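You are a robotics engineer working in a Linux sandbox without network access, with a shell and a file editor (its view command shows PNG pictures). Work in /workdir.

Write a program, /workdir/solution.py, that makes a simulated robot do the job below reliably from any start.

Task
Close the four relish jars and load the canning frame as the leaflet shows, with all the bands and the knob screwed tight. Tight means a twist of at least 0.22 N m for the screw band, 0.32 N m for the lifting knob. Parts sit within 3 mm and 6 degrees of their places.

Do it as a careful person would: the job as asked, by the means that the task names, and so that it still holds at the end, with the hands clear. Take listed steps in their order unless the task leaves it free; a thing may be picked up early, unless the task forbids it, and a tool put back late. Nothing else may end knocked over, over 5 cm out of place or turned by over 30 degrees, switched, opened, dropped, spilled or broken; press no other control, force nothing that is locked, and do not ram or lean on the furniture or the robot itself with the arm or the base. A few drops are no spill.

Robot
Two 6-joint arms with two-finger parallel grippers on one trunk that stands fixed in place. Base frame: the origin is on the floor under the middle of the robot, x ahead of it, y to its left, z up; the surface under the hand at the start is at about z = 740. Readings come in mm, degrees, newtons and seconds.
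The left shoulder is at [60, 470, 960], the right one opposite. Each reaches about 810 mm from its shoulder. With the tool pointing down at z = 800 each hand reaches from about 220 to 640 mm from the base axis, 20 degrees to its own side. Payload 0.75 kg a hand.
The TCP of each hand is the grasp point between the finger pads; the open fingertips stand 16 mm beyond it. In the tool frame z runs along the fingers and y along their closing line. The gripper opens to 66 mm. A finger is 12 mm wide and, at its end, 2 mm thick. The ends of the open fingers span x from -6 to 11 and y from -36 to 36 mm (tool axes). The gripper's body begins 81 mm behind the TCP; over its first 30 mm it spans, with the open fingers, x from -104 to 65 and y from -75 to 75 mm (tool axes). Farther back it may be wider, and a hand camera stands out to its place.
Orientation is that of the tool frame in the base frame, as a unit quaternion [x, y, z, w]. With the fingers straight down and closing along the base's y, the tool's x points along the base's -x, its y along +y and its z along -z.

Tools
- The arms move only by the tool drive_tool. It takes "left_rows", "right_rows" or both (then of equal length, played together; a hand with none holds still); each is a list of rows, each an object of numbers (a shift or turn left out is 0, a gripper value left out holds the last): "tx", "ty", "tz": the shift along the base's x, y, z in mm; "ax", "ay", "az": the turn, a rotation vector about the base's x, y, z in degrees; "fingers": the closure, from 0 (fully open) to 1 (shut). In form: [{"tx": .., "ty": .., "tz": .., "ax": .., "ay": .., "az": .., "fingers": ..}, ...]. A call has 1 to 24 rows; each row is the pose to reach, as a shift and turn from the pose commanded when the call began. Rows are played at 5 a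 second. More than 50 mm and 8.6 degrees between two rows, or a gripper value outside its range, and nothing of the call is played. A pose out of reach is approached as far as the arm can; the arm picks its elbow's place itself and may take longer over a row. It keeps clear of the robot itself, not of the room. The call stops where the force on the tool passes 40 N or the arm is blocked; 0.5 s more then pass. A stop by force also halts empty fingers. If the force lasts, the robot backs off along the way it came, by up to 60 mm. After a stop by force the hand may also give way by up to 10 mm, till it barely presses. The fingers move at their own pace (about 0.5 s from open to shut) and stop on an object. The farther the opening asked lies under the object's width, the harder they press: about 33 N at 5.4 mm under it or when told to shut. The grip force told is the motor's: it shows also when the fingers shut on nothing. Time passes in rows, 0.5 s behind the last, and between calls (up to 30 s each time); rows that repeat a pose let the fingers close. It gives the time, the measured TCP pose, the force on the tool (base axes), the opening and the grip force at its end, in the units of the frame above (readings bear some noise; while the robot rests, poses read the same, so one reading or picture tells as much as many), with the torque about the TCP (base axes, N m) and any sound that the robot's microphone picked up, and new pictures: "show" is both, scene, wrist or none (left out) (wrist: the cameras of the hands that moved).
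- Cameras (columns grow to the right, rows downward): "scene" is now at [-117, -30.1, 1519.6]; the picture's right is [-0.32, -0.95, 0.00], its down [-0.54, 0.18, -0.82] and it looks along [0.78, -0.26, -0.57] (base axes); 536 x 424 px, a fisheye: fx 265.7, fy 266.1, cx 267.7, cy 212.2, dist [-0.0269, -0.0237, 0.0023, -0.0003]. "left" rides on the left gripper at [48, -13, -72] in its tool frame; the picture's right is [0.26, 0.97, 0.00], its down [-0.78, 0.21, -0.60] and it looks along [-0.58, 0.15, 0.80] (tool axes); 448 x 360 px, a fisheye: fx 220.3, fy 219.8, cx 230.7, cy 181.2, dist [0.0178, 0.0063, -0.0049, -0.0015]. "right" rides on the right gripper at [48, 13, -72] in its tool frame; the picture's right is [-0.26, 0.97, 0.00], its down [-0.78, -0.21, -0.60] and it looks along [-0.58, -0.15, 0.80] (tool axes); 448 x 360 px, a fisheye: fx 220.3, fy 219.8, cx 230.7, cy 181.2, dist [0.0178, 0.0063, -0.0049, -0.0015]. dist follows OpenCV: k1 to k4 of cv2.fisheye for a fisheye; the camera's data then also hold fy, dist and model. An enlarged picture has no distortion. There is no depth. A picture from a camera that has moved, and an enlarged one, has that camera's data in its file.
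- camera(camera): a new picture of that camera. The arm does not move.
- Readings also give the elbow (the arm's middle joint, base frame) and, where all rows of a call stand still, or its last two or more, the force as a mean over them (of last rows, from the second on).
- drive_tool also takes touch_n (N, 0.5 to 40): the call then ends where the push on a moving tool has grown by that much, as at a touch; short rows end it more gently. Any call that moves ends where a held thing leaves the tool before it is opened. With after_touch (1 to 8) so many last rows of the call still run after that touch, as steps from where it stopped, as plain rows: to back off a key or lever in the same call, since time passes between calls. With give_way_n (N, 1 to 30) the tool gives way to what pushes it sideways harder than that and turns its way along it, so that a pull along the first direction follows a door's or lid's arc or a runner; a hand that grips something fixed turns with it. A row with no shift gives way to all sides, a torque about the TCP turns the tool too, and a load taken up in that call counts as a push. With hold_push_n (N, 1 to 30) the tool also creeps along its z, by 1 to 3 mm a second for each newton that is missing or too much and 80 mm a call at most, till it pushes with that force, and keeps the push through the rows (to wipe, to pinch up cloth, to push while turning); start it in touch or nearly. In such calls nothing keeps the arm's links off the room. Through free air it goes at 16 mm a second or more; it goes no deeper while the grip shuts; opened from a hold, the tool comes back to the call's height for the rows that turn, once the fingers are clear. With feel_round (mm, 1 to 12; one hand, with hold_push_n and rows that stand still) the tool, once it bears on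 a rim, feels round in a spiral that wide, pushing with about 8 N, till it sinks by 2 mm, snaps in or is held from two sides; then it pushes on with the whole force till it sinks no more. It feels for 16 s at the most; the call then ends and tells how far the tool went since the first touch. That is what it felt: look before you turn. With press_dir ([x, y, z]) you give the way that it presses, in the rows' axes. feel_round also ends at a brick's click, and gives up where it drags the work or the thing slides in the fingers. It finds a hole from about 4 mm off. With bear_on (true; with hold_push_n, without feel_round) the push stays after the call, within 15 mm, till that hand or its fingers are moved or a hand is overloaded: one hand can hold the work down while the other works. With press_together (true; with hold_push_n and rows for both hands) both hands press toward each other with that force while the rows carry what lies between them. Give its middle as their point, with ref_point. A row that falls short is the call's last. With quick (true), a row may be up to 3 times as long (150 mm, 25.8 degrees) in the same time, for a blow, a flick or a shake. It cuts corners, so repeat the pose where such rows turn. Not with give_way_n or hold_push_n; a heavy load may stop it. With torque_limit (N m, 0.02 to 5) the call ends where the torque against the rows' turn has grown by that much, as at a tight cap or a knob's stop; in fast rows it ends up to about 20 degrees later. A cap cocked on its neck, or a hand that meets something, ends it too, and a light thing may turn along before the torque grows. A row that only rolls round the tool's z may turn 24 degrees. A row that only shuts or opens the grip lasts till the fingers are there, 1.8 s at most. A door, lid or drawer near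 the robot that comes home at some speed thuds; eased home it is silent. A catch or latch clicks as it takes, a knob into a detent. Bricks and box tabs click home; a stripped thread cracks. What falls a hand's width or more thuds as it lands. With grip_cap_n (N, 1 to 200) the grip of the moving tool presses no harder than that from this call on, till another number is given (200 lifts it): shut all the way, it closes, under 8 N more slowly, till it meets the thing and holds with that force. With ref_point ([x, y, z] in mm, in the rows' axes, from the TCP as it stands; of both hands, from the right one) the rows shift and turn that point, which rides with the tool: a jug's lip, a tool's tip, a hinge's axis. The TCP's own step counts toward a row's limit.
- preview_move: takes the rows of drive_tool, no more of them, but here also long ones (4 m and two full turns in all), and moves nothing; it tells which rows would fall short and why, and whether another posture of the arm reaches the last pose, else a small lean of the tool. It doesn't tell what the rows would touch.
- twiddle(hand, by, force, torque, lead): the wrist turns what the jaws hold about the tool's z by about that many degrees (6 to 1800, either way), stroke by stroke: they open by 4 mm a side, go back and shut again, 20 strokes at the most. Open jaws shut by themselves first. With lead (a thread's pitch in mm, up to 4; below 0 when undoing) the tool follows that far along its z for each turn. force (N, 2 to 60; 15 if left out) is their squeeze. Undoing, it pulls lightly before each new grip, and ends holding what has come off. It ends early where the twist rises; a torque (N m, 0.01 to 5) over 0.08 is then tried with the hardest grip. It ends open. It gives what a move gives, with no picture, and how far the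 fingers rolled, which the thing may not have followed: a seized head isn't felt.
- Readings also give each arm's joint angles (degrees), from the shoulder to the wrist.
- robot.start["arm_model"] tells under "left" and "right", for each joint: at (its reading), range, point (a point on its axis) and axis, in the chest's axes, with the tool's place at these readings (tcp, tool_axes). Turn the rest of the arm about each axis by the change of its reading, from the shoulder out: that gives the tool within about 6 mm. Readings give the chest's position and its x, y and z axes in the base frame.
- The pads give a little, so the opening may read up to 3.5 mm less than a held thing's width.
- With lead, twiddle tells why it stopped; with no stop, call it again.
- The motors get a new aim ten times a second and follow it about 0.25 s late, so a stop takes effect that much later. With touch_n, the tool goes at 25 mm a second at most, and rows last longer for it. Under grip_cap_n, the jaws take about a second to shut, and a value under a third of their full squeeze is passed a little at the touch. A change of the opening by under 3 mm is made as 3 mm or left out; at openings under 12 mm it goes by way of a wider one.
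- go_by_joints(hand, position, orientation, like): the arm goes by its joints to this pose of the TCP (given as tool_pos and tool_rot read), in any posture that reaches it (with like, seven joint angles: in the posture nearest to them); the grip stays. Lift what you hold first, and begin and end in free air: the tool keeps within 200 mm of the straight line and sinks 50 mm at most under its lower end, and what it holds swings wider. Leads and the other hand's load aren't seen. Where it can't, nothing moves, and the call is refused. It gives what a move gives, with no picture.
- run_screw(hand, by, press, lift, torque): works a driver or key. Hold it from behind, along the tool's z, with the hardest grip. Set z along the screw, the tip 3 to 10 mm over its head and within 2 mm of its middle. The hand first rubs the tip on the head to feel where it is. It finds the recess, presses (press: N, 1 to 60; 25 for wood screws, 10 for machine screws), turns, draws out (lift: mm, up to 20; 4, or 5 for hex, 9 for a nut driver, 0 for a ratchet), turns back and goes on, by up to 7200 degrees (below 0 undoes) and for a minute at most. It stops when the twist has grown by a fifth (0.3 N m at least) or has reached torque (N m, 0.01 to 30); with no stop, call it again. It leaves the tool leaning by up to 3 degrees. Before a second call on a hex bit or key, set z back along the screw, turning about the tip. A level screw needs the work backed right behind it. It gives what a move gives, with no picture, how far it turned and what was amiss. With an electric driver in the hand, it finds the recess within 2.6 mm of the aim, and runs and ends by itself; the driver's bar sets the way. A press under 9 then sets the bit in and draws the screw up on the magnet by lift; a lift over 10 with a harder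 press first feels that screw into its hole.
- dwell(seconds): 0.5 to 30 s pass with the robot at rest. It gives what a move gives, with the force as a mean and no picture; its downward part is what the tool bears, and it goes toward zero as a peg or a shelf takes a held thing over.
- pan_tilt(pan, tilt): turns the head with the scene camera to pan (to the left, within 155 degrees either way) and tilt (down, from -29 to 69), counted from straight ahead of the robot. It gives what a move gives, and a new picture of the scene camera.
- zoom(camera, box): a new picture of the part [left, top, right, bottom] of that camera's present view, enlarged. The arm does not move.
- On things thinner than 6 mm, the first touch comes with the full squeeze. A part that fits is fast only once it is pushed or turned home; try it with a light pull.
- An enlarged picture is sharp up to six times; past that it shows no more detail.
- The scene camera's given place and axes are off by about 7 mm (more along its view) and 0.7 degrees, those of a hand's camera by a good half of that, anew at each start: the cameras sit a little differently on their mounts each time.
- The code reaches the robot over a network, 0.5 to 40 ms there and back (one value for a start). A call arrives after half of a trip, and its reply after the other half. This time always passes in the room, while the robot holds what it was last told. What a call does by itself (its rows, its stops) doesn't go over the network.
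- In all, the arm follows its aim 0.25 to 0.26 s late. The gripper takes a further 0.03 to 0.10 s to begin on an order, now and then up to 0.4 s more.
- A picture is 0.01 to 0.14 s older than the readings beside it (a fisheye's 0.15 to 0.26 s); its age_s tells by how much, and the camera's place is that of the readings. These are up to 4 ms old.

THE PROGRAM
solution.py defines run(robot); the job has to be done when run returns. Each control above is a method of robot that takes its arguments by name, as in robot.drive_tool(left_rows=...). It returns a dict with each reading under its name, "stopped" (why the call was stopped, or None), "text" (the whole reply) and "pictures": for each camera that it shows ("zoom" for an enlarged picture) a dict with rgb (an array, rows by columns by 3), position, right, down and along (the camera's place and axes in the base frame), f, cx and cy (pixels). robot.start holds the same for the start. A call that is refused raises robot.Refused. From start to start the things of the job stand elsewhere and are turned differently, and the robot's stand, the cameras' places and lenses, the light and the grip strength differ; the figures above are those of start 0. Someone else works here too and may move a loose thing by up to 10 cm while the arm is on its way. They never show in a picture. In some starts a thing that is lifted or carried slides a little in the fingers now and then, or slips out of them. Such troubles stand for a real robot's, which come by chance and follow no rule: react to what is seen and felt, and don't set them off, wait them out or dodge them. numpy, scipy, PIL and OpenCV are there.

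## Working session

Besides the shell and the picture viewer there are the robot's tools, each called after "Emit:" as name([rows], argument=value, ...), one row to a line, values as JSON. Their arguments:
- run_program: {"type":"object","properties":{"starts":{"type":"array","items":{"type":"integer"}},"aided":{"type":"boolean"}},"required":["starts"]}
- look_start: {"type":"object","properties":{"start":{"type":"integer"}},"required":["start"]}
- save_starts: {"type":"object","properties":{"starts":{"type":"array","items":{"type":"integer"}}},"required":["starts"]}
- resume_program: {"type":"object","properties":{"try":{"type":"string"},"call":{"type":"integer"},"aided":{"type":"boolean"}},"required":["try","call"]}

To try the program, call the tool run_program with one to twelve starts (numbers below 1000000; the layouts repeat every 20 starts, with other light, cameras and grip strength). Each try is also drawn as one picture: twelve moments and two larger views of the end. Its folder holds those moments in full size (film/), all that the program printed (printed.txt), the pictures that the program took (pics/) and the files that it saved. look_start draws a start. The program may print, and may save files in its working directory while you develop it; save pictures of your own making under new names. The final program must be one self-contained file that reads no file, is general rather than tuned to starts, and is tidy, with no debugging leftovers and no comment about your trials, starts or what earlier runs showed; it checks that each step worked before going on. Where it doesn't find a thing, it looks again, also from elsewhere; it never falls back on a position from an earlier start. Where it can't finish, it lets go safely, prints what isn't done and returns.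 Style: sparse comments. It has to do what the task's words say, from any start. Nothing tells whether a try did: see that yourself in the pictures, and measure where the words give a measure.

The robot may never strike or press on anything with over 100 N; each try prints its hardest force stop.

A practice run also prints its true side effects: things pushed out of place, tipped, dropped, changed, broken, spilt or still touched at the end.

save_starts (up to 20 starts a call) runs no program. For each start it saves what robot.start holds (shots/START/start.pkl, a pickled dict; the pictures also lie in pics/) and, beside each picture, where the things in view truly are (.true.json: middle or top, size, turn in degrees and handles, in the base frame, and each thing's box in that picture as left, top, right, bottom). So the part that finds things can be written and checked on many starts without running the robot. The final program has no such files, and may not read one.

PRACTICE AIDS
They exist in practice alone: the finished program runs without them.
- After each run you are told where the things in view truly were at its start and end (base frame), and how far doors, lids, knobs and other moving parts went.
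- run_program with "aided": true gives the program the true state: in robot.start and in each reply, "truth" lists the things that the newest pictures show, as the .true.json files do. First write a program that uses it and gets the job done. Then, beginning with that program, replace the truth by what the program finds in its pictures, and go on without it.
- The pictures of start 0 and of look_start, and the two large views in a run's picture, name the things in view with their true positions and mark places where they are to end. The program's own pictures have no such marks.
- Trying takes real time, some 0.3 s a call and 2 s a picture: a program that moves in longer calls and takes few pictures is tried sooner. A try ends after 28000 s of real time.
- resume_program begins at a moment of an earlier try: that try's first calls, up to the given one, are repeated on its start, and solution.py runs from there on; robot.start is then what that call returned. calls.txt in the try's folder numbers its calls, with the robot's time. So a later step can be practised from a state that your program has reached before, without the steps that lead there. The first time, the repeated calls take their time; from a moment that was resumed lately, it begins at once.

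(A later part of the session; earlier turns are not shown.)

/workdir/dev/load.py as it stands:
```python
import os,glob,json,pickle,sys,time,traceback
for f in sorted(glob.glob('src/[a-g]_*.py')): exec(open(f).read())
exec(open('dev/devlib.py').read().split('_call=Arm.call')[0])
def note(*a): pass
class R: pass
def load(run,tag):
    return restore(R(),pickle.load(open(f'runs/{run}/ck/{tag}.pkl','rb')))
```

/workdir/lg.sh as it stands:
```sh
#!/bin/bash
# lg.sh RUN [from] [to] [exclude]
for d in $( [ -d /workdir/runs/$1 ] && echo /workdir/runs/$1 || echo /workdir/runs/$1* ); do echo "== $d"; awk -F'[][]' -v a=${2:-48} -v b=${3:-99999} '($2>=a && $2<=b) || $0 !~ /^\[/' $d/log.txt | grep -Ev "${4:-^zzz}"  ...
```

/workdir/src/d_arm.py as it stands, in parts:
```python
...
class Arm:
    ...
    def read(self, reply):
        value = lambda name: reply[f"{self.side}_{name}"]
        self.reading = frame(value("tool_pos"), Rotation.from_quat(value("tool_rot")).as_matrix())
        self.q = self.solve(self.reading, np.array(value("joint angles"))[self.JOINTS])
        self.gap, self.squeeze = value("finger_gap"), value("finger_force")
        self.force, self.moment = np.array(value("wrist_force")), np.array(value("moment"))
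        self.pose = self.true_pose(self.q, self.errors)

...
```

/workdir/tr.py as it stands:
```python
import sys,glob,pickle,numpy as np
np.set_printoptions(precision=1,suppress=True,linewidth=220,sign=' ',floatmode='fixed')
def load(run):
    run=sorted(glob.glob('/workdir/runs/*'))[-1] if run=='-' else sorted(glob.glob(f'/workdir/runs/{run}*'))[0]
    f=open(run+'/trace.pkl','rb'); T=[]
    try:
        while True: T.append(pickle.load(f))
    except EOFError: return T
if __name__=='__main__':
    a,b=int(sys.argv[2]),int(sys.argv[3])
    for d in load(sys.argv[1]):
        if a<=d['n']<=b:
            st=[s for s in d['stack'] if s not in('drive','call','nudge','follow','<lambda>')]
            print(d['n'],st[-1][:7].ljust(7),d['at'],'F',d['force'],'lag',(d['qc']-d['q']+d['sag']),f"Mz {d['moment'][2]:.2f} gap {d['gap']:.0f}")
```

View /workdir/tmp/a.png

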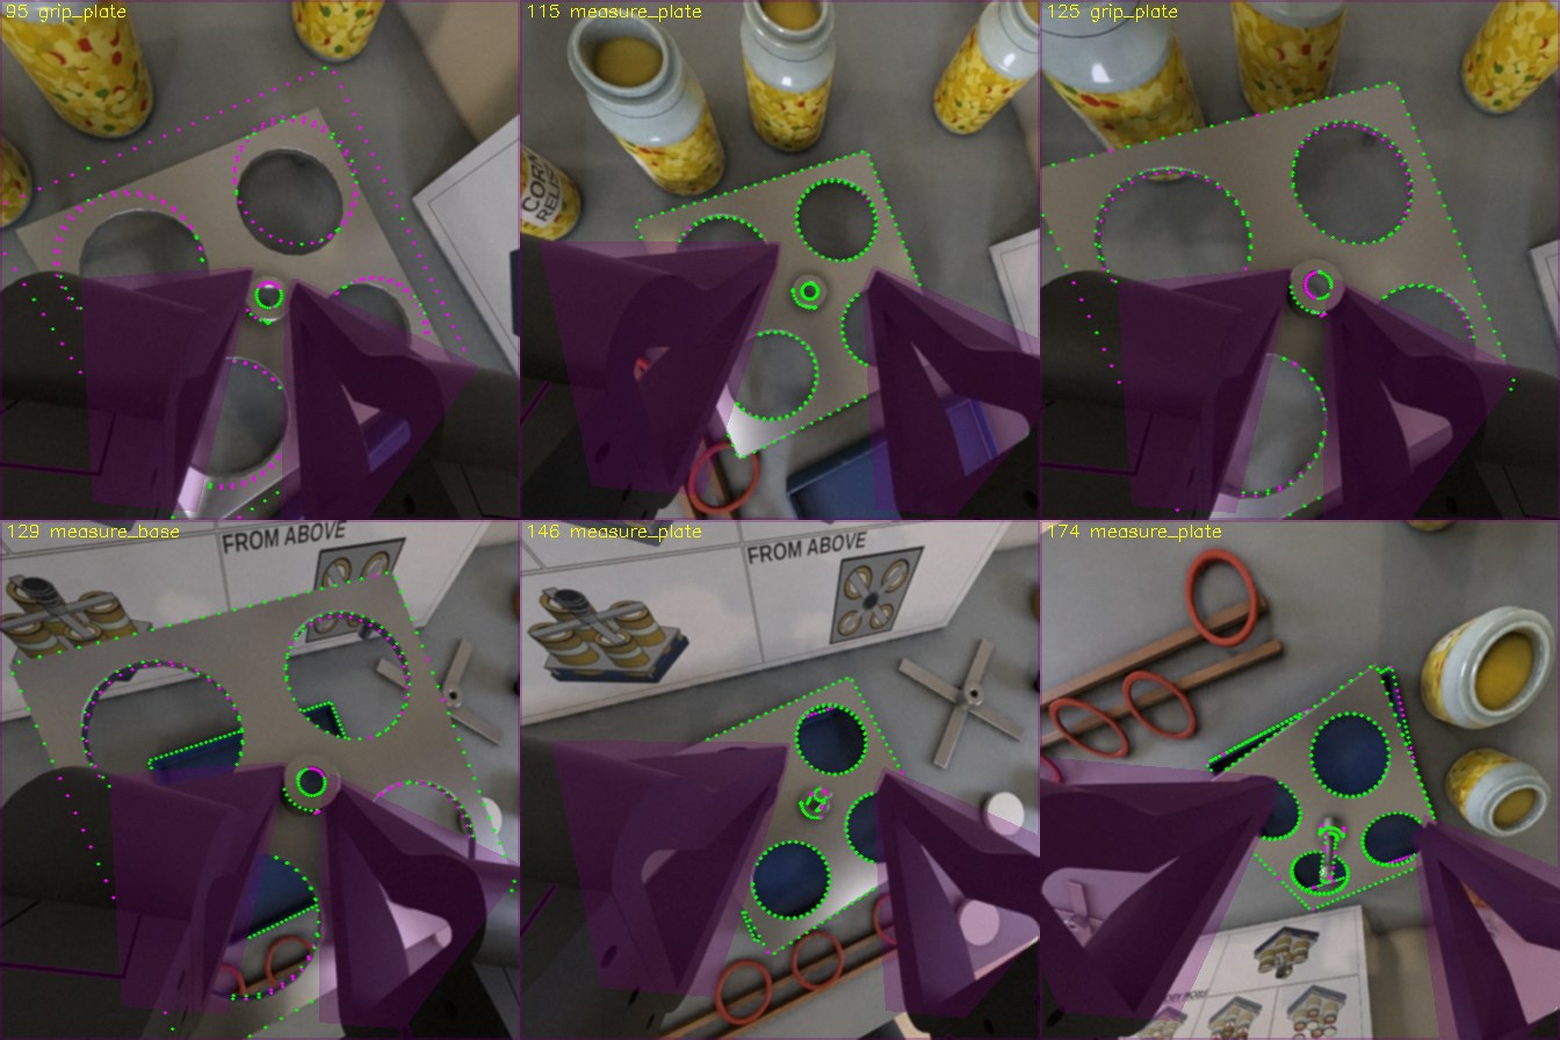

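```bash
cd /workdir && cat > tmp/t.py <<'E'
exec(open('dev/load.py').read())
def trace(run):
    out=[]
    with open(f'runs/{run}/trace.pkl','rb') as f:
        while True:
            try: out.append(pickle.load(f))
            except EOFError: return out
for run in sorted(glob.glob('runs/06[34]_*')):
    T=trace(run[5:])
    for k,d in enumerate(T):
        if 'left the tool' in d['text']:
            print(run[5:],d['n'],d['held'],d['text'][:20],d['stack'][3:-4],'from',T[k-1]['at'],T[k-1]['clock'],'to',d['at'],d['clock'],'gap',d['gap'])
E
python tmp/t.py | sed 's/  */ /g'; X='JUDGE|^\[[0-9]+\] (jar|ring|lid|band|cross|knob|rails|base|plate) \[|CHECK|table|dragged|stock|STOP|TEXT'; ./lg.sh 064_start9 272 305 "$X"; ./lg.sh 064_start4 410 470 "$X";  ./lg.sh 064_start4 815 870 "$X"; grep -n "287\|288" runs/064_start9/calls.txt | head -4 | cut -c1-300
```

```text
064_start16 708 lid stopped in row 9 (ri ['place_lid', 'fetch', 'set_down'] from [ 360.3 -338.9 770.2] 862.5 to [ 369.6 -299.1 888. ] 865.7 gap 0.0
064_start16 1474 cross stopped in row 14 (r ['place_cross', 'fetch', 'set_down'] from [ 578.4 -230.4 766.1] 1832.2 to [512.5 -93.9 889.4] 1836.7 gap 0.0
064_start17 103 plate stopped in row 16 (l ['set_down'] from [546.2 194.5 786.5] 196.0 to [544.1 196. 788.8] 203.8 gap 0.0
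064_start4 76 plate stopped in row 6 (le ['place_plate', 'bring', 'sight_from'] from [579.9 264.8 790.7] 156.6 to [580.2 264.8 870. ] 158.4 gap 0.0
064_start4 419 ring stopped in row 8 (le ['place_ring', 'bring', 'sight_from'] from [497.1 186. 766.9] 559.1 to [501.5 195.5 892.1] 561.8 gap 0.0
064_start4 1604 cross stopped in row 22 (r ['place_cross', 'fetch', 'set_down'] from [ 626.4 -119.7 762.9] 1964.0 to [515.4 8.5 759.1] 1970.0 gap 0.0
064_start9 287 jar stopped in row 6 (le ['place_jar', 'bring', 'sight_from'] from [615.7 453.8 762.4] 408.6 to [614.8 454.4 853.6] 410.5 gap 0.0
== /workdir/runs/064_start9
[273] fetch jar [619.2 453.5 740. ] left True G(0,0,0,0)
[275] m jar 0.85 [-0.4 0.1 0.1 0. ] err [0.8 1.4 -0.4]
[277] m jar 0.80 [0.6 -0.4 0.9 -0.2] err [1.3 0.9 0.4]
[283] at grasp jar G(0,0,0,0) [-1.3 0.1 -1.4] [-2.3 -0.6 1.6]
[286] grip jar 0.79 [-0.2 0.4 1.6 -0. ] err [1. 0.9 1.5] tilt 1/1 [1.9 0.3 57. ]
[287] TROUBLE stopped in row 6 (left hand): the held thing left the tool; the commanded pose is now the md one ['place_jar', 'bring', 'sight_from', 'travel', 'follow', 'drive', 'drive']
[295] fetch jar [630.9 459.3 740. ] left True G(0,0,0,0)
[298] m jar 0.84 [-0.4 0.7 -0. -0.4] err [0.4 1.7 -0.5]
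[300] m jar 0.81 [-0.1 -0.2 0. -0.6] err [0.3 1.5 -0.5]
[304] at grasp jar G(0,0,0,0) [-0.4 0. 0.1] [-1.1 -0.5 0.6]
== /workdir/runs/064_start4
[415] at grasp ring G(-30,0,0,1) [0.1 -0.1 0.4] [-1.6 1.2 6.9]
[418] grip ring 1.00 [1.2 0.9 -0.4 0. ] err [6.3 2.9 -0.5] tilt 3/1 [2.5 23. 17.1]
[419] TROUBLE stopped in row 8 (left hand): the held thing left the tool; the commanded pose is now the md one ['place_ring', 'bring', 'sight_from', 'travel', 'follow', 'drive', 'drive']
[427] drag [523.4 398.2 740. ] [0. 50. 0.] left G(0,0,0,0) [array([0., 50., 0.])]
[430] m base 0.79 [0.6 0.7 0.1 0.1] err [4.8 4.5 0.1] yaw 0.7
[432] m base 0.77 [0.1 -0.6 0.1 -0.1] err [5.1 4. 0.1] yaw 0.6
[439] at grasp base G(0,0,0,0) [0.1 0. -0.2] [0.6 -0.8 2.2]
[446] m base 0.78 [0.3 0.7 1.2 0.8] err [5.2 53.4 1.2] yaw 1.4
[446] fetch ring [482.7 298.4 744.6] left True G(0,0,0,-1)
[448] m ring 0.04 [-1.3 -1.3 -0. -0. ] err [9.6 -3.6 -5.6] tilt 27/153
[448] TROUBLE the ring is not where it was ['place_ring', 'fetch', 'take', 'close_on', '<lambda>', 'look']
[455] drag [522.9 447.1 740. ] [0. 40. 0.] left G(0,0,0,0) [array([0., 40., 0.])]
[458] m base 0.79 [0.9 0.9 0. 0.2] err [4.6 53.7 -0. ] yaw 1.7
[460] m base 0.75 [0.2 -0.4 -0. 0. ] err [4.8 53.3 -0. ] yaw 1.7
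[465] at grasp base G(0,0,0,0) [-0.6 -0.5 0.4] [0.6 -0.3 2.1]
== /workdir/runs/064_start4
[815] touch [1.3 0.4 2.5] [-2.3 -0.4 15.5]
[818] m lid 0.98 [-0.1 0.1 0.6 -1.4] err [4.4 4.6 0.9] tilt 4/4
[818] sits lid [-0.4 0.3 2.4] [2.1 -3.6]
[831] touch [0.5 0.1 2.4] [-2.3 -0.3 10.3]
[834] m lid 0.98 [-0.1 0. 0.4 -1.6] err [4.2 4.5 1.8] tilt 4/4
[834] sits lid [-0.5 0.3 2. ] [2.1 -3.4]
[841] touch [0.6 0.1 2.2] [-0.6 -0.2 12.1]
[842] TROUBLE the lid does not sit as it should ['check_lid', 'detach']
[849] fetch lid [482.1 523. 818. ] left True G(-15,0,0,0)
[852] m lid 0.97 [0.1 0.1 0.1 -0. ] err [5.3 5.3 1.2] tilt 0/3
[854] m lid 0.95 [0.4 -0.6 0.3 -0. ] err [5.6 4.6 1.4] tilt 0/3
[859] at grasp lid G(-15,0,0,0) [0.3 -0.2 -0.6] [1.3 0.2 0.7]
[862] grip lid 0.94 [0.3 1. 0.3 0. ] err [4.7 4.3 1.3] tilt 3/3 [3.3 1. 22.1]
[864] m jar 0.68 [0.2 -0.4 -0. -0.5] err [5.2 4.9 -0.5] | held 0.95 [-0.1 -0.2 0.4] err [5. 4.4 1. ] tilt 0/1
[866] m jar 0.86 [0.2 0. 0.5 1.2] err [5.6 5. -0. ] | held 0.99 [-0.1 0.2 -0.5] err [5.4 4.6 0.8] tilt 0/1
179:179 287.2 s drive_tool
180:180 287.3 s zoom
181:181 288.3 s drive_tool
287:287 410.5 s drive_tool
```

```bash
cd /workdir && for s in 4 6 12 13 16 1; do r=runs/064_start$s; echo "== $s tight: $(grep -h '\] tight' $r/log.txt | awk '{printf "%s%s ", $1,$3}')"; grep JUDGE $r/log.txt | tail -2 | cut -c1-420; grep -h "CHECKPOINT band\|CHECKPOINT cross\|CHECKPOINT lid4\|CHECKPOINT ring4\|CHECKPOINT jar4" $r/log.txt | awk '{printf "%s%s ", $1,$3}'; echo; done; X='JUDGE|^\[[0-9]+\] (jar|ring|lid|band|cross|knob|rails|base|plate) \[|CHECK|table|dragged|STOP|TEXT'; ./lg.sh 064_start6 1645 1685 "$X"; ./lg.sh 064_start12 1518 1560 "$X"; ./lg.sh 064_start13 160 200 "$X"; ./lg.sh 064_start16 255 300 "$X"
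```

```text
== 4 tight: [1072]0.32 [1223]0.29 [1254]0.32 [1411]0.35 [1551]0.32 [1784]0.05 [1814]0.06 [1842]0.03 [1865]0.62 
[1869] JUDGE jars/base 0.8 1.9 1.0 1.0 | jars/plate 1.4 1.4 1.0 1.0 | plate 1.0 z771.0 t0 y-1 | cross 1.0 z839.0 t0 y-1 | ring 1.0/z820.0/t0 0.0/z820.0/t0 1.0/z820.0/t0 1.0/z820.0/t180 | lid 0.0/z822.0/t0 1.0/z822.0/t0 1.0/z822.0/t0 0.0/z822.0/t0 | band 0.0/z821.0/t0/a106
[1875] JUDGE jars/base 0.8 1.9 1.0 1.0 | jars/plate 1.4 1.4 1.0 1.0 | plate 1.0 z771.0 t0 y-1 | cross 1.0 z839.0 t0 y-1 | ring 1.0/z820.0/t0 0.0/z820.0/t0 1.0/z820.0/t0 1.0/z820.0/t180 | lid 0.0/z822.0/t0 1.0/z822.0/t0 1.0/z822.0/t0 0.0/z822.0/t0 | band 0.0/z821.0/t0/a106
[329]jar4 [586]ring4 [963]lid4 [1089]band1 [1273]band2 [1430]band3 [1582]band4 [1672]cross1 
== 6 tight: [1079]0.32 [1217]0.31 [1374]0.29 [1410]0.32 [1578]0.33 [1814]0.03 [1845]0.07 [1869]0.02 [1897]0.89 
[1902] JUDGE jars/base 0.8 0.4 0.4 0.4 | jars/plate 1.0 1.3 1.3 0.8 | plate 1.0 z771.0 t0 y0 | cross 1.0 z839.0 t0 y-1 | ring 0.0/z820.0/t0 1.0/z820.0/t0 0.0/z820.0/t0 0.0/z820.0/t0 | lid 0.0/z822.0/t0 1.0/z822.0/t0 1.0/z822.0/t0 1.0/z822.0/t0 | band 0.0/z821.0/t0/a-70
[1908] JUDGE jars/base 0.8 0.4 0.4 0.4 | jars/plate 1.0 1.3 1.3 0.8 | plate 1.0 z771.0 t0 y0 | cross 1.0 z839.0 t0 y-1 | ring 0.0/z820.0/t0 1.0/z820.0/t0 0.0/z820.0/t0 0.0/z820.0/t0 | lid 0.0/z822.0/t0 1.0/z822.0/t0 1.0/z822.0/t0 1.0/z822.0/t0 | band 0.0/z821.0/t0/a-70
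[449]jar4 [660]ring4 [953]lid4 [1081]band1 [1235]band2 [1443]band3 [1600]band4 [1712]cross1 
== 12 tight: [922]0.35 [1088]0.33 [1279]0.33 [1424]0.29 [1458]0.3 [1672]0.05 [1702]0.03 [1727]0.07 [1753]0.81 
[1756] JUDGE jars/base 0.9 0.7 0.9 1.1 | jars/plate 1.1 1.1 0.3 0.9 | plate 1.0 z771.0 t0 y0 | cross 1.0 z839.0 t0 y-1 | ring 0.0/z820.0/t0 1.0/z820.0/t0 1.0/z820.0/t0 0.0/z820.0/t0 | lid 1.0/z822.0/t0 1.0/z822.0/t0 0.0/z822.0/t0 0.0/z822.0/t0 | band 0.0/z821.0/t0/a-118
[1762] JUDGE jars/base 0.9 0.7 0.9 1.1 | jars/plate 1.1 1.1 0.3 0.9 | plate 1.0 z771.0 t0 y0 | cross 1.0 z839.0 t0 y-1 | ring 0.0/z820.0/t0 1.0/z820.0/t0 1.0/z820.0/t0 0.0/z820.0/t0 | lid 1.0/z822.0/t0 1.0/z822.0/t0 0.0/z822.0/t0 0.0/z822.0/t0 | band 0.0/z821.0/t0/a-118
[276]jar4 [475]ring4 [775]lid4 [946]band1 [1143]band2 [1281]band3 [1496]band4 [1584]cross1 
== 13 tight: [1060]0.32 [1212]0.34 [1360]0.34 [1496]0.33 [1734]0.09 [1758]0.04 [1789]0.05 [1811]0.71 
[1815] JUDGE jars/base 1.6 1.4 1.6 0.5 | jars/plate 1.6 1.4 1.6 0.5 | plate 0.0 z771.0 t0 y0 | cross 1.0 z839.0 t0 y-1 | ring 1.0/z820.0/t0 0.0/z820.0/t0 0.0/z820.0/t0 | lid 1.0/z822.0/t0 0.0/z822.0/t0 1.0/z822.0/t0 1.0/z822.0/t0 | band 0.0/z821.0/t0/a65 0.0/z821.0/t0/a-117
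[1821] JUDGE jars/base 1.6 1.4 1.6 0.5 | jars/plate 1.6 1.4 1.6 0.5 | plate 0.0 z771.0 t0 y0 | cross 1.0 z839.0 t0 y-1 | ring 1.0/z820.0/t0 0.0/z820.0/t0 0.0/z820.0/t0 | lid 1.0/z822.0/t0 0.0/z822.0/t0 1.0/z822.0/t0 1.0/z822.0/t0 | band 0.0/z821.0/t0/a65 0.0/z821.0/t0/a-117
[360]jar4 [588]ring4 [935]lid4 [1081]band1 [1229]band2 [1362]band3 [1538]band4 [1607]cross1 
== 16 tight: [985]0.34 [1140]0.32 [1296]0.36 [1436]0.31 [1641]0.01 [1670]0.03 [1693]0.03 [1714]0.74 
[1718] JUDGE jars/base 1.9 1.4 1.7 0.8 | jars/plate 1.4 0.5 0.8 1.5 | plate 1.0 z771.0 t0 y0 | cross 0.0 z839.0 t0 y0 | ring 1.0/z820.0/t0 0.0/z820.0/t0 0.0/z820.0/t0 1.0/z820.0/t0 | lid 0.0/z822.0/t0 0.0/z822.0/t0 0.0/z822.0/t0 0.0/z822.0/t0 | band 0.0/z821.0/t0/a156
[1724] JUDGE jars/base 1.9 1.4 1.7 0.8 | jars/plate 1.4 0.5 0.8 1.5 | plate 1.0 z771.0 t0 y0 | cross 0.0 z839.0 t0 y0 | ring 1.0/z820.0/t0 0.0/z820.0/t0 0.0/z820.0/t0 1.0/z820.0/t0 | lid 0.0/z822.0/t0 0.0/z822.0/t0 0.0/z822.0/t0 0.0/z822.0/t0 | band 0.0/z821.0/t0/a156
[342]jar4 [559]ring4 [847]lid4 [1000]band1 [1157]band2 [1298]band3 [1453]band4 [1545]cross1 
== 1 tight: [1000]0.31 [1155]0.25 [1184]0.29 [1347]0.31 [1496]0.31 [1704]0.04 [1734]0.07 [1758]0.07 [1781]0.65 
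[1786] JUDGE jars/base 1.4 2.9 0.6 0.9 | jars/plate 1.0 1.2 1.1 1.7 | plate 1.0 z771.0 t0 y1 | cross 0.0 z839.0 t0 y0 | ring 1.0/z820.0/t0 0.0/z820.0/t0 0.0/z820.0/t0 1.0/z820.0/t0 | lid 0.0/z822.0/t0 0.0/z822.0/t0 1.0/z822.0/t0 1.0/z822.0/t0 | band 0.0/z821.0/t0/a-44
[1792] JUDGE jars/base 1.4 2.9 0.6 0.9 | jars/plate 1.0 1.2 1.1 1.7 | plate 1.0 z771.0 t0 y1 | cross 0.0 z839.0 t0 y0 | ring 1.0/z820.0/t0 0.0/z820.0/t0 0.0/z820.0/t0 1.0/z820.0/t0 | lid 0.0/z822.0/t0 0.0/z822.0/t0 1.0/z822.0/t0 1.0/z822.0/t0 | band 0.0/z821.0/t0/a-44
[277]jar4 [562]ring4 [860]lid4 [1016]band1 [1202]band2 [1367]band3 [1512]band4 [1599]cross1 
== /workdir/runs/064_start6
[1645] set down cross [0.4 -0.8 0.3] [-5.5 3.8 4.8]
[1648] fetch cross [484.3 81.3 740. ] left True G(-75,10,0,0)
[1650] m cross 0.92 [-0.6 0.5 -0.3 0.1] err [7.7 1.8 -0.3] yaw -0.1
[1652] m cross 0.78 [0.5 0.4 -0.2 -0.1] err [8.2 2.2 -0.2] yaw -0.2
[1660] at grasp cross G(-75,10,0,0) [-2. 1. -3.2] [-5.7 4.4 1.4]
[1662] TROUBLE the fingers missed the cross ['place_cross', 'fetch', 'take', 'close_on']
[1669] stock [1, 4, 4, 1, 4, 1, 4, 1]
[1669] fetch cross [481.4 81.6 740. ] left True G(-75,10,0,0)
[1672] m cross 0.92 [-0.1 -0.2 -0. 0.1] err [8.4 1.6 -0. ] yaw 0.3
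[1674] m cross 0.78 [0.2 0.5 -0.9 -0.1] err [8.7 2.1 -0.9] yaw 0.1
[1681] at grasp cross G(-75,10,0,0) [-0.9 1.3 -1.5] [-3.1 2.8 1. ]
[1684] grip cross 0.72 [-0.5 3.4 -3.5 0.9] err [9.5 -1. -2.4] tilt 2/0 yaw 0.9 [7.3 0.5 23.5]
== /workdir/runs/064_start12
[1518] set down cross [1.2 1.1 0.6] [-0.3 -2.6 4.9]
[1523] fetch cross [429.1 13. 740. ] left True G(-75,10,0,0)
[1528] m cross 0.84 [0.2 0. 0.6 0.9] err [4.1 1. 0.6] yaw -0.2
[1530] m cross 0.79 [0. -0.1 1. -0.1] err [4.1 0.9 1. ] yaw -0.3
[1537] at grasp cross G(-75,10,0,0) [-1.4 2.7 -4.1] [-5.6 4.7 0.8]
[1539] TROUBLE the fingers missed the cross ['place_cross', 'fetch', 'take', 'close_on']
[1546] stock [1, 4, 4, 1, 4, 1, 4, 1]
[1546] fetch cross [427.7 14.8 740. ] left True G(-75,10,0,0)
[1549] m cross 0.83 [-0.1 0.2 0.9 -0.1] err [3.8 1.1 0.9] yaw -0.6
[1551] m cross 0.79 [0.1 -0.2 1. -0. ] err [3.8 0.8 1. ] yaw -0.6
[1558] at grasp cross G(-75,10,0,0) [-0.7 1.1 -0.8] [-1.8 3. 1.2]
== /workdir/runs/064_start13
[161] m base 0.94 [-1.1 1.1 1.8 -1.7] err [3. 4.7 1.8] yaw 0.3
[161] fetch jar [368.1 496.3 740. ] left True G(0,0,0,0)
[163] m jar 0.90 [0.2 0. -0.1 -0.2] err [2.5 4.2 -0.6]
[165] m jar 0.90 [0. 0.2 0.7 2.8] err [2.4 4.4 0.2]
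[171] at grasp jar G(0,0,0,0) [-0. -0.1 0. ] [1.1 -0.2 2.5]
[174] grip jar 0.20 [-1.6 0.8 -5.7 0.1] err [1.3 4.1 15.3] tilt 1/0 [4.2 0.8 65.7]
[174] TROUBLE the jar does not lie in the fingers as it should ['place_jar', 'fetch', 'take', 'check_grip']
[182] stock [1, 4, 4, 1, 4, 1, 4, 1]
[182] fetch jar [359.7 497.6 740. ] left True G(0,0,0,0)
[185] m jar 0.91 [0.1 0.1 0.3 -0. ] err [2. 4.6 -0.2]
[187] m jar 0.89 [0.3 0.1 0.7 -0.2] err [2.3 4.7 0.2]
[193] at grasp jar G(0,0,0,0) [-0.6 -0. -0.8] [1.4 -0.9 1.9]
[196] grip jar 0.88 [-0.1 1. 1.5 0.1] err [1.8 3.8 1.7] [2.3 0.9 57.7]
[198] m base 0.97 [0. -0.2 1.2 0.1] err [4. 5. 1.2] yaw 0.7 | held 0.84 [-0.2 -0.3 -0.2] err [2.5 5.1 1.2]
[200] m base 0.92 [-1.5 0.7 0.3 0.4] err [2.2 5.6 0.3] yaw 1.1 | held 0.79 [-0. 0.3 -0.8] err [2.6 4.8 0.4]
== /workdir/runs/064_start16
[255] m base 0.77 [-0.1 0.2 -0.3 -0.1] err [-0.5 4. -0.3] yaw -0.7
[263] at grasp base G(-30,0,0,0) [0.2 -0. -0. ] [-0.2 0.5 0.9]
[273] m base 0.34 [-2.2 -1.8 0.5 -3.6] err [6.5 8.9 0.5] yaw 7.7
[273] TROUBLE the base is not where it was ['place_jar', 'drag', 'look_at_frame', 'look']
[280] stock [1, 4, 4, 1, 4, 1, 4, 1]
[280] fetch jar [661. 451.8 740. ] left False G(15,10,180,0)
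[283] m jar 0.74 [-0.5 0.2 -0.5 -0.1] err [-1.9 2.8 -1. ]
[285] m jar 0.74 [0.6 0. 1.2 0.4] err [-1.3 2.8 0.7]
[290] at grasp jar G(15,10,180,0) [0.8 -0.1 0.4] [1.8 0.5 1.3]
[293] grip jar 0.68 [0.3 -0.3 1.9 -0. ] err [-0.6 3.2 1.4] tilt 1/1 [-6.3 0.3 57.6]
[298] set down jar [-0.9 -0.3 1.9] [-9.1 -0.2 8.8]
```

```bash
cd /workdir && for s in 1 16 4 13; do echo == $s; grep -h "centre\|JUDGE" runs/064_start$s/log.txt | sed -E 's/\| (ring|lid|band|cross).*//; s/  +/ /g' | cut -c1-150; done; python tr.py 064_start13 170 177; python tr.py 064_start17 91 104;  python tr.py 064_start16 262 274
```

```text
== 1
[1002] centre [ 1.3 -1.3 -0. ] jars/base 2.0 2.2 2.1 2.7 | jars/plate 1.5 1.7 1.5 1.7 | plate 1.0 z771.0 t0 y0 
[1016] centre [0.6 0.2 0. ] jars/base 2.0 2.2 2.1 0.8 | jars/plate 1.5 1.7 1.5 0.6 | plate 1.0 z771.0 t0 y0 
[1016] JUDGE jars/base 2.0 2.2 2.1 0.8 | jars/plate 1.5 1.7 1.5 0.6 | plate 1.0 z771.0 t0 y0 
[1186] centre [-1.3 2.3 -0. ] jars/base 2.0 1.6 2.5 0.9 | jars/plate 2.0 1.6 2.5 0.9 | plate 0.0 z771.0 t0 y0 
[1202] centre [-0.6 -0.5 -0. ] jars/base 2.0 1.6 0.8 0.9 | jars/plate 2.0 1.6 0.8 0.9 | plate 0.0 z771.0 t0 y0 
[1202] JUDGE jars/base 2.0 1.6 0.8 0.9 | jars/plate 2.0 1.6 0.8 0.9 | plate 0.0 z771.0 t0 y0 
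[1349] centre [ 1.1 -1. 0. ] jars/base 2.0 0.8 0.8 0.9 | jars/plate 2.0 0.8 0.8 0.9 | plate 0.0 z771.0 t0 y0 
[1367] centre [ 0.9 -0.2 0. ] jars/base 1.4 0.8 0.8 0.9 | jars/plate 1.4 0.8 0.8 0.9 | plate 0.0 z771.0 t0 y0 
[1367] JUDGE jars/base 1.4 0.8 0.8 0.9 | jars/plate 1.4 0.8 0.8 0.9 | plate 0.0 z771.0 t0 y0 
[1498] centre [ 1.6 -1.2 -0. ] jars/base 2.0 2.9 0.8 0.9 | jars/plate 1.4 2.5 1.7 0.8 | plate 1.0 z771.0 t0 y0 
[1512] centre [ 1.1 -0.2 -0. ] jars/base 2.0 2.2 0.8 0.9 | jars/plate 1.4 1.6 1.7 0.8 | plate 1.0 z771.0 t0 y0 
[1512] JUDGE jars/base 2.0 2.2 0.8 0.9 | jars/plate 1.4 1.6 1.7 0.8 | plate 1.0 z771.0 t0 y0 
[1599] JUDGE jars/base 1.4 2.9 0.6 0.9 | jars/plate 1.4 2.9 0.6 0.9 | plate 0.0 z771.0 t0 y0 
[1667] JUDGE jars/base 1.4 2.9 0.6 0.9 | jars/plate 1.4 2.9 0.6 0.9 | plate 0.0 z771.0 t0 y0 
[1786] JUDGE jars/base 1.4 2.9 0.6 0.9 | jars/plate 1.0 1.2 1.1 1.7 | plate 1.0 z771.0 t0 y1 
[1792] JUDGE jars/base 1.4 2.9 0.6 0.9 | jars/plate 1.0 1.2 1.1 1.7 | plate 1.0 z771.0 t0 y1 
== 16
[987] centre [-1.9 -0.5 0. ] jars/base 2.9 0.8 2.8 1.4 | jars/plate 2.1 0.9 1.8 1.9 | plate 1.0 z771.0 t0 y0 
[1000] centre [0.6 0.4 0. ] jars/base 0.5 0.8 2.8 1.4 | jars/plate 0.8 0.9 1.8 1.9 | plate 1.0 z771.0 t0 y0 
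[1000] JUDGE jars/base 0.5 0.8 2.8 1.4 | jars/plate 0.8 0.9 1.8 1.9 | plate 1.0 z771.0 t0 y0 
[1142] centre [-1.6 -0.8 0. ] jars/base 0.5 0.9 0.9 2.8 | jars/plate 0.5 0.9 0.9 2.8 | plate 0.0 z771.0 t0 y0 
[1157] centre [0.6 0.7 0. ] jars/base 0.5 0.9 0.9 0.8 | jars/plate 0.5 0.9 0.9 0.8 | plate 0.0 z771.0 t0 y0 
[1157] JUDGE jars/base 0.5 0.9 0.9 0.8 | jars/plate 0.5 0.9 0.9 0.8 | plate 0.0 z771.0 t0 y0 
[1298] centre [-0.9 -0.6 0. ] jars/base 0.5 0.9 2.1 0.8 | jars/plate 0.5 0.9 2.1 0.8 | plate 0.0 z771.0 t0 y0 
[1298] JUDGE jars/base 0.5 0.9 2.1 0.8 | jars/plate 0.5 0.9 2.1 0.8 | plate 0.0 z771.0 t0 y0 
[1438] centre [-0.7 -1.3 -0. ] jars/base 0.5 2.7 2.1 0.8 | jars/plate 0.8 1.9 1.5 1.5 | plate 1.0 z771.0 t0 y0 
[1453] centre [ 0.1 0.2 -0. ] jars/base 0.5 1.4 2.1 0.8 | jars/plate 0.8 0.5 1.5 1.5 | plate 1.0 z771.0 t0 y0 
[1453] JUDGE jars/base 0.5 1.4 2.1 0.8 | jars/plate 0.8 0.5 1.5 1.5 | plate 1.0 z771.0 t0 y0 
[1545] JUDGE jars/base 1.9 1.4 1.7 0.8 | jars/plate 1.4 0.5 0.8 1.5 | plate 1.0 z771.0 t0 y0 
[1594] JUDGE jars/base 1.9 1.4 1.7 0.8 | jars/plate 1.4 0.5 0.8 1.5 | plate 1.0 z771.0 t0 y0 
[1718] JUDGE jars/base 1.9 1.4 1.7 0.8 | jars/plate 1.4 0.5 0.8 1.5 | plate 1.0 z771.0 t0 y0 
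[1724] JUDGE jars/base 1.9 1.4 1.7 0.8 | jars/plate 1.4 0.5 0.8 1.5 | plate 1.0 z771.0 t0 y0 
== 4
[1074] centre [ 1.2 -1.2 0. ] jars/base 1.7 2.8 1.9 1.8 | jars/plate 0.8 1.9 2.4 1.3 | plate 1.0 z771.0 t0 y0 
[1089] centre [0.1 0.6 0. ] jars/base 1.7 0.8 1.9 1.8 | jars/plate 0.8 0.4 2.4 1.3 | plate 1.0 z771.0 t0 y0 
[1089] JUDGE jars/base 1.7 0.8 1.9 1.8 | jars/plate 0.8 0.4 2.4 1.3 | plate 1.0 z771.0 t0 y0 
[1256] centre [-0.7 1.6 -0. ] jars/base 1.7 1.0 1.9 2.4 | jars/plate 1.4 0.0 1.0 1.4 | plate 0.0 z771.0 t0 y-1 
[1273] centre [-0.6 0.6 -0. ] jars/base 1.7 1.0 1.9 1.9 | jars/plate 1.4 0.0 1.0 1.0 | plate 0.0 z771.0 t0 y-1 
[1273] JUDGE jars/base 1.7 1.0 1.9 1.9 | jars/plate 1.4 0.0 1.0 1.0 | plate 0.0 z771.0 t0 y-1 
[1413] centre [-1.2 -1. -0. ] jars/base 0.8 0.8 1.8 1.0 | jars/plate 0.8 0.8 1.8 1.0 | plate 0.0 z771.0 t0 y0 
[1430] centre [0.4 0.8 0. ] jars/base 0.8 0.8 0.8 1.0 | jars/plate 0.8 0.8 0.8 1.0 | plate 0.0 z771.0 t0 y0 
[1430] JUDGE jars/base 0.8 0.8 0.8 1.0 | jars/plate 0.8 0.8 0.8 1.0 | plate 0.0 z771.0 t0 y0 
[1553] centre [-0.6 -1. 0. ] jars/base 2.4 1.0 0.8 1.0 | jars/plate 1.4 0.0 1.0 0.0 | plate 0.0 z771.0 t0 y-1 
[1569] centre [0.1 1.3 0. ] jars/base 0.8 1.0 0.8 1.0 | jars/plate 1.0 0.0 1.0 0.0 | plate 0.0 z771.0 t0 y-1 
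[1582] centre [0.5 1. 0. ] jars/base 1.0 1.0 0.8 1.0 | jars/plate 0.0 0.0 1.0 0.0 | plate 0.0 z771.0 t0 y-1 
[1582] JUDGE jars/base 1.0 1.0 0.8 1.0 | jars/plate 0.0 0.0 1.0 0.0 | plate 0.0 z771.0 t0 y-1 
[1672] JUDGE jars/base 0.8 1.9 1.0 1.0 | jars/plate 1.0 1.0 0.0 0.0 | plate 0.0 z771.0 t0 y-1 
[1740] JUDGE jars/base 0.8 1.9 1.0 1.0 | jars/plate 1.0 1.0 0.0 0.0 | plate 0.0 z771.0 t0 y-1 
[1869] JUDGE jars/base 0.8 1.9 1.0 1.0 | jars/plate 1.4 1.4 1.0 1.0 | plate 1.0 z771.0 t0 y-1 
[1875] JUDGE jars/base 0.8 1.9 1.0 1.0 | jars/plate 1.4 1.4 1.0 1.0 | plate 1.0 z771.0 t0 y-1 
== 13
[1062] centre [-1.1 -0.7 -0. ] jars/base 2.0 2.7 2.3 1.8 | jars/plate 1.6 1.7 2.3 0.9 | plate 1.0 z771.0 t0 y0 
[1081] centre [ 0.6 0.6 -0. ] jars/base 2.0 2.7 2.3 0.8 | jars/plate 1.6 1.7 2.3 0.5 | plate 1.0 z771.0 t0 y0 
[1081] JUDGE jars/base 2.0 2.7 2.3 0.8 | jars/plate 1.6 1.7 2.3 0.5 | plate 1.0 z771.0 t0 y0 
[1214] centre [-0.7 -1.1 -0. ] jars/base 2.3 2.7 2.3 0.8 | jars/plate 1.3 1.7 2.3 0.5 | plate 1.0 z771.0 t0 y0 
[1229] centre [ 1.1 0.4 -0. ] jars/base 2.0 2.7 2.3 0.8 | jars/plate 1.6 1.7 2.3 0.5 | plate 1.0 z771.0 t0 y0 
[1229] JUDGE jars/base 2.0 2.7 2.3 0.8 | jars/plate 1.6 1.7 2.3 0.5 | plate 1.0 z771.0 t0 y0 
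[1362] centre [-0.7 -0.8 0. ] jars/base 1.6 2.8 1.4 0.5 | jars/plate 1.6 2.8 1.4 0.5 | plate 0.0 z771.0 t0 y0 
[1362] JUDGE jars/base 1.6 2.8 1.4 0.5 | jars/plate 1.6 2.8 1.4 0.5 | plate 0.0 z771.0 t0 y0 
[1498] centre [ 0.8 -1.1 -0. ] jars/base 0.6 2.0 1.9 0.8 | jars/plate 0.9 1.4 1.3 0.5 | plate 1.0 z771.0 t0 y0 
[1515] centre [-0.1 1.3 -0. ] jars/base 0.6 2.0 0.9 0.8 | jars/plate 0.9 1.4 1.7 0.5 | plate 1.0 z771.0 t0 y0 
[1538] centre [ 0.2 0.7 -0. ] jars/base 0.6 2.0 0.6 0.8 | jars/plate 0.6 2.0 0.6 0.8 | plate 0.0 z771.0 t0 y0 
[1538] JUDGE jars/base 0.6 2.0 0.6 0.8 | jars/plate 0.6 2.0 0.6 0.8 | plate 0.0 z771.0 t0 y0 
[1607] JUDGE jars/base 1.6 2.0 0.6 0.8 | jars/plate 1.6 2.0 0.6 0.8 | plate 0.0 z771.0 t0 y0 
[1685] JUDGE jars/base 1.6 2.0 0.6 0.8 | jars/plate 1.6 2.0 0.6 0.8 | plate 0.0 z771.0 t0 y0 
[1815] JUDGE jars/base 1.6 1.4 1.6 0.5 | jars/plate 1.6 1.4 1.6 0.5 | plate 0.0 z771.0 t0 y0 
[1821] JUDGE jars/base 1.6 1.4 1.6 0.5 | jars/plate 1.6 1.4 1.6 0.5 | plate 0.0 z771.0 t0 y0 
170 lower   [ 372.3  495.9  785.3] F [ 1.0  0.2  1.6] lag [ 0.3  0.8  0.8 -0.3 -0.6  0.3] Mz 0.00 gap 66
171 lower   [ 372.4  495.3  784.0] F [ 1.1 -0.2  2.5] lag [ 0.2  0.8  0.8 -0.2 -0.6  0.2] Mz -0.02 gap 66
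172 set_fin [ 372.6  495.4  783.9] F [ 1.4  0.0  4.4] lag [ 0.1 -0.1  0.4  0.0 -0.3 -0.2] Mz 0.08 gap 55
173 move    [ 369.3  495.1  767.4] F [-1.5 -0.8 -5.6] lag [-0.1 -1.3 -0.3  0.0  0.0  0.1] Mz -0.01 gap 49
176 set_fin [ 373.3  495.1  811.7] F [-1.4  0.0 -0.5] lag [ 0.1 -0.0  0.1 -0.2  0.0  0.2] Mz 0.01 gap 61
177 travel  [  419.5   380.7  1001.9] F [-4.5  0.9 -2.2] lag [ 0.4  1.0 -0.6 -0.2  0.3  0.3] Mz -0.02 gap 61
91 lower   [ 580.3  184.4  775.7] F [-4.7  4.0  0.3] lag [ 0.1  1.1  0.2 -0.5  0.1  0.3] Mz -0.09 gap 40
92 lower   [ 579.7  185.0  772.7] F [-4.8  3.6  1.0] lag [-0.0  1.1  0.1 -0.5 -0.4  0.2] Mz 0.06 gap 40
93 set_fin [ 580.8  184.7  772.7] F [ 3.0 -3.5  1.9] lag [-0.1  0.2  0.2  0.2  0.1 -0.1] Mz 0.00 gap 19
94 move    [ 577.3  184.7  788.2] F [ 7.1 -5.9 -4.8] lag [ 0.0 -1.6 -0.3 -0.3  0.8 -0.5] Mz -0.06 gap 19
97 travel  [ 543.7  195.6  787.0] F [-1.8  1.7  6.7] lag [ 0.1  1.2  0.5 -0.1 -0.5  0.1] Mz 0.17 gap 19
98 lower   [ 546.3  193.9  786.4] F [-7.3  4.9 10.6] lag [-0.0  2.1  0.1  0.2 -0.6  0.5] Mz 0.09 gap 19
100 travel  [ 544.3  195.9  786.7] F [-1.2 -1.4  7.0] lag [-0.1  1.0  0.9 -0.3 -0.7  0.0] Mz 0.22 gap 19
101 lower   [ 546.2  194.5  786.5] F [-6.1  5.5  9.9] lag [ 0.1  2.1  0.0  0.2 -0.7  0.5] Mz 0.12 gap 19
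103 travel  [ 544.1  196.0  788.8] F [-2.9  2.0  2.2] lag [ 0.0  1.6  0.4  0.0  0.0  0.0] Mz -0.08 gap 0
262 lower   [ 509.4  198.1  836.5] F [-1.7  1.1  0.1] lag [-0.1  0.8  0.6  0.0 -0.6 -0.0] Mz -0.03 gap 34
263 lower   [ 510.4  197.5  836.0] F [-0.2  0.5  0.9] lag [-0.1  0.8  0.5  0.0 -0.4 -0.0] Mz 0.01 gap 34
264 set_fin [ 510.5  196.8  835.8] F [-1.1 -0.1  0.2] lag [-0.1 -0.2  0.4 -0.1 -0.2  0.0] Mz 0.01 gap 8
265 move    [ 535.0  192.6  835.7] F [-13.9   3.1   1.1] lag [-0.7  1.3 -0.6 -0.3 -0.6 -0.3] Mz 0.02 gap 8
266 settle  [ 541.4  193.4  835.7] F [-7.5 -1.2  0.8] lag [-0.8  0.4 -0.4 -0.4 -0.2  0.1] Mz 0.00 gap 8
268 move    [ 511.4  317.7  835.9] F [ 5.2 -8.5 -1.6] lag [-0.9 -1.3  0.6 -0.9  0.2 -0.1] Mz 0.05 gap 8
269 settle  [ 511.4  326.7  835.9] F [-0.9 -4.7 -0.7] lag [-0.8 -0.3  0.3 -0.4  0.4  0.1] Mz -0.02 gap 8
271 set_fin [ 511.2  326.7  836.2] F [-0.8 -0.3 -0.1] lag [-0.0 -0.0  0.1 -0.0 -0.2 -0.0] Mz 0.06 gap 34
272 move    [ 510.8  326.6  885.5] F [-0.4 -0.5 -2.9] lag [-0.1 -1.3 -0.3  0.0  0.0 -0.2] Mz -0.01 gap 34
```

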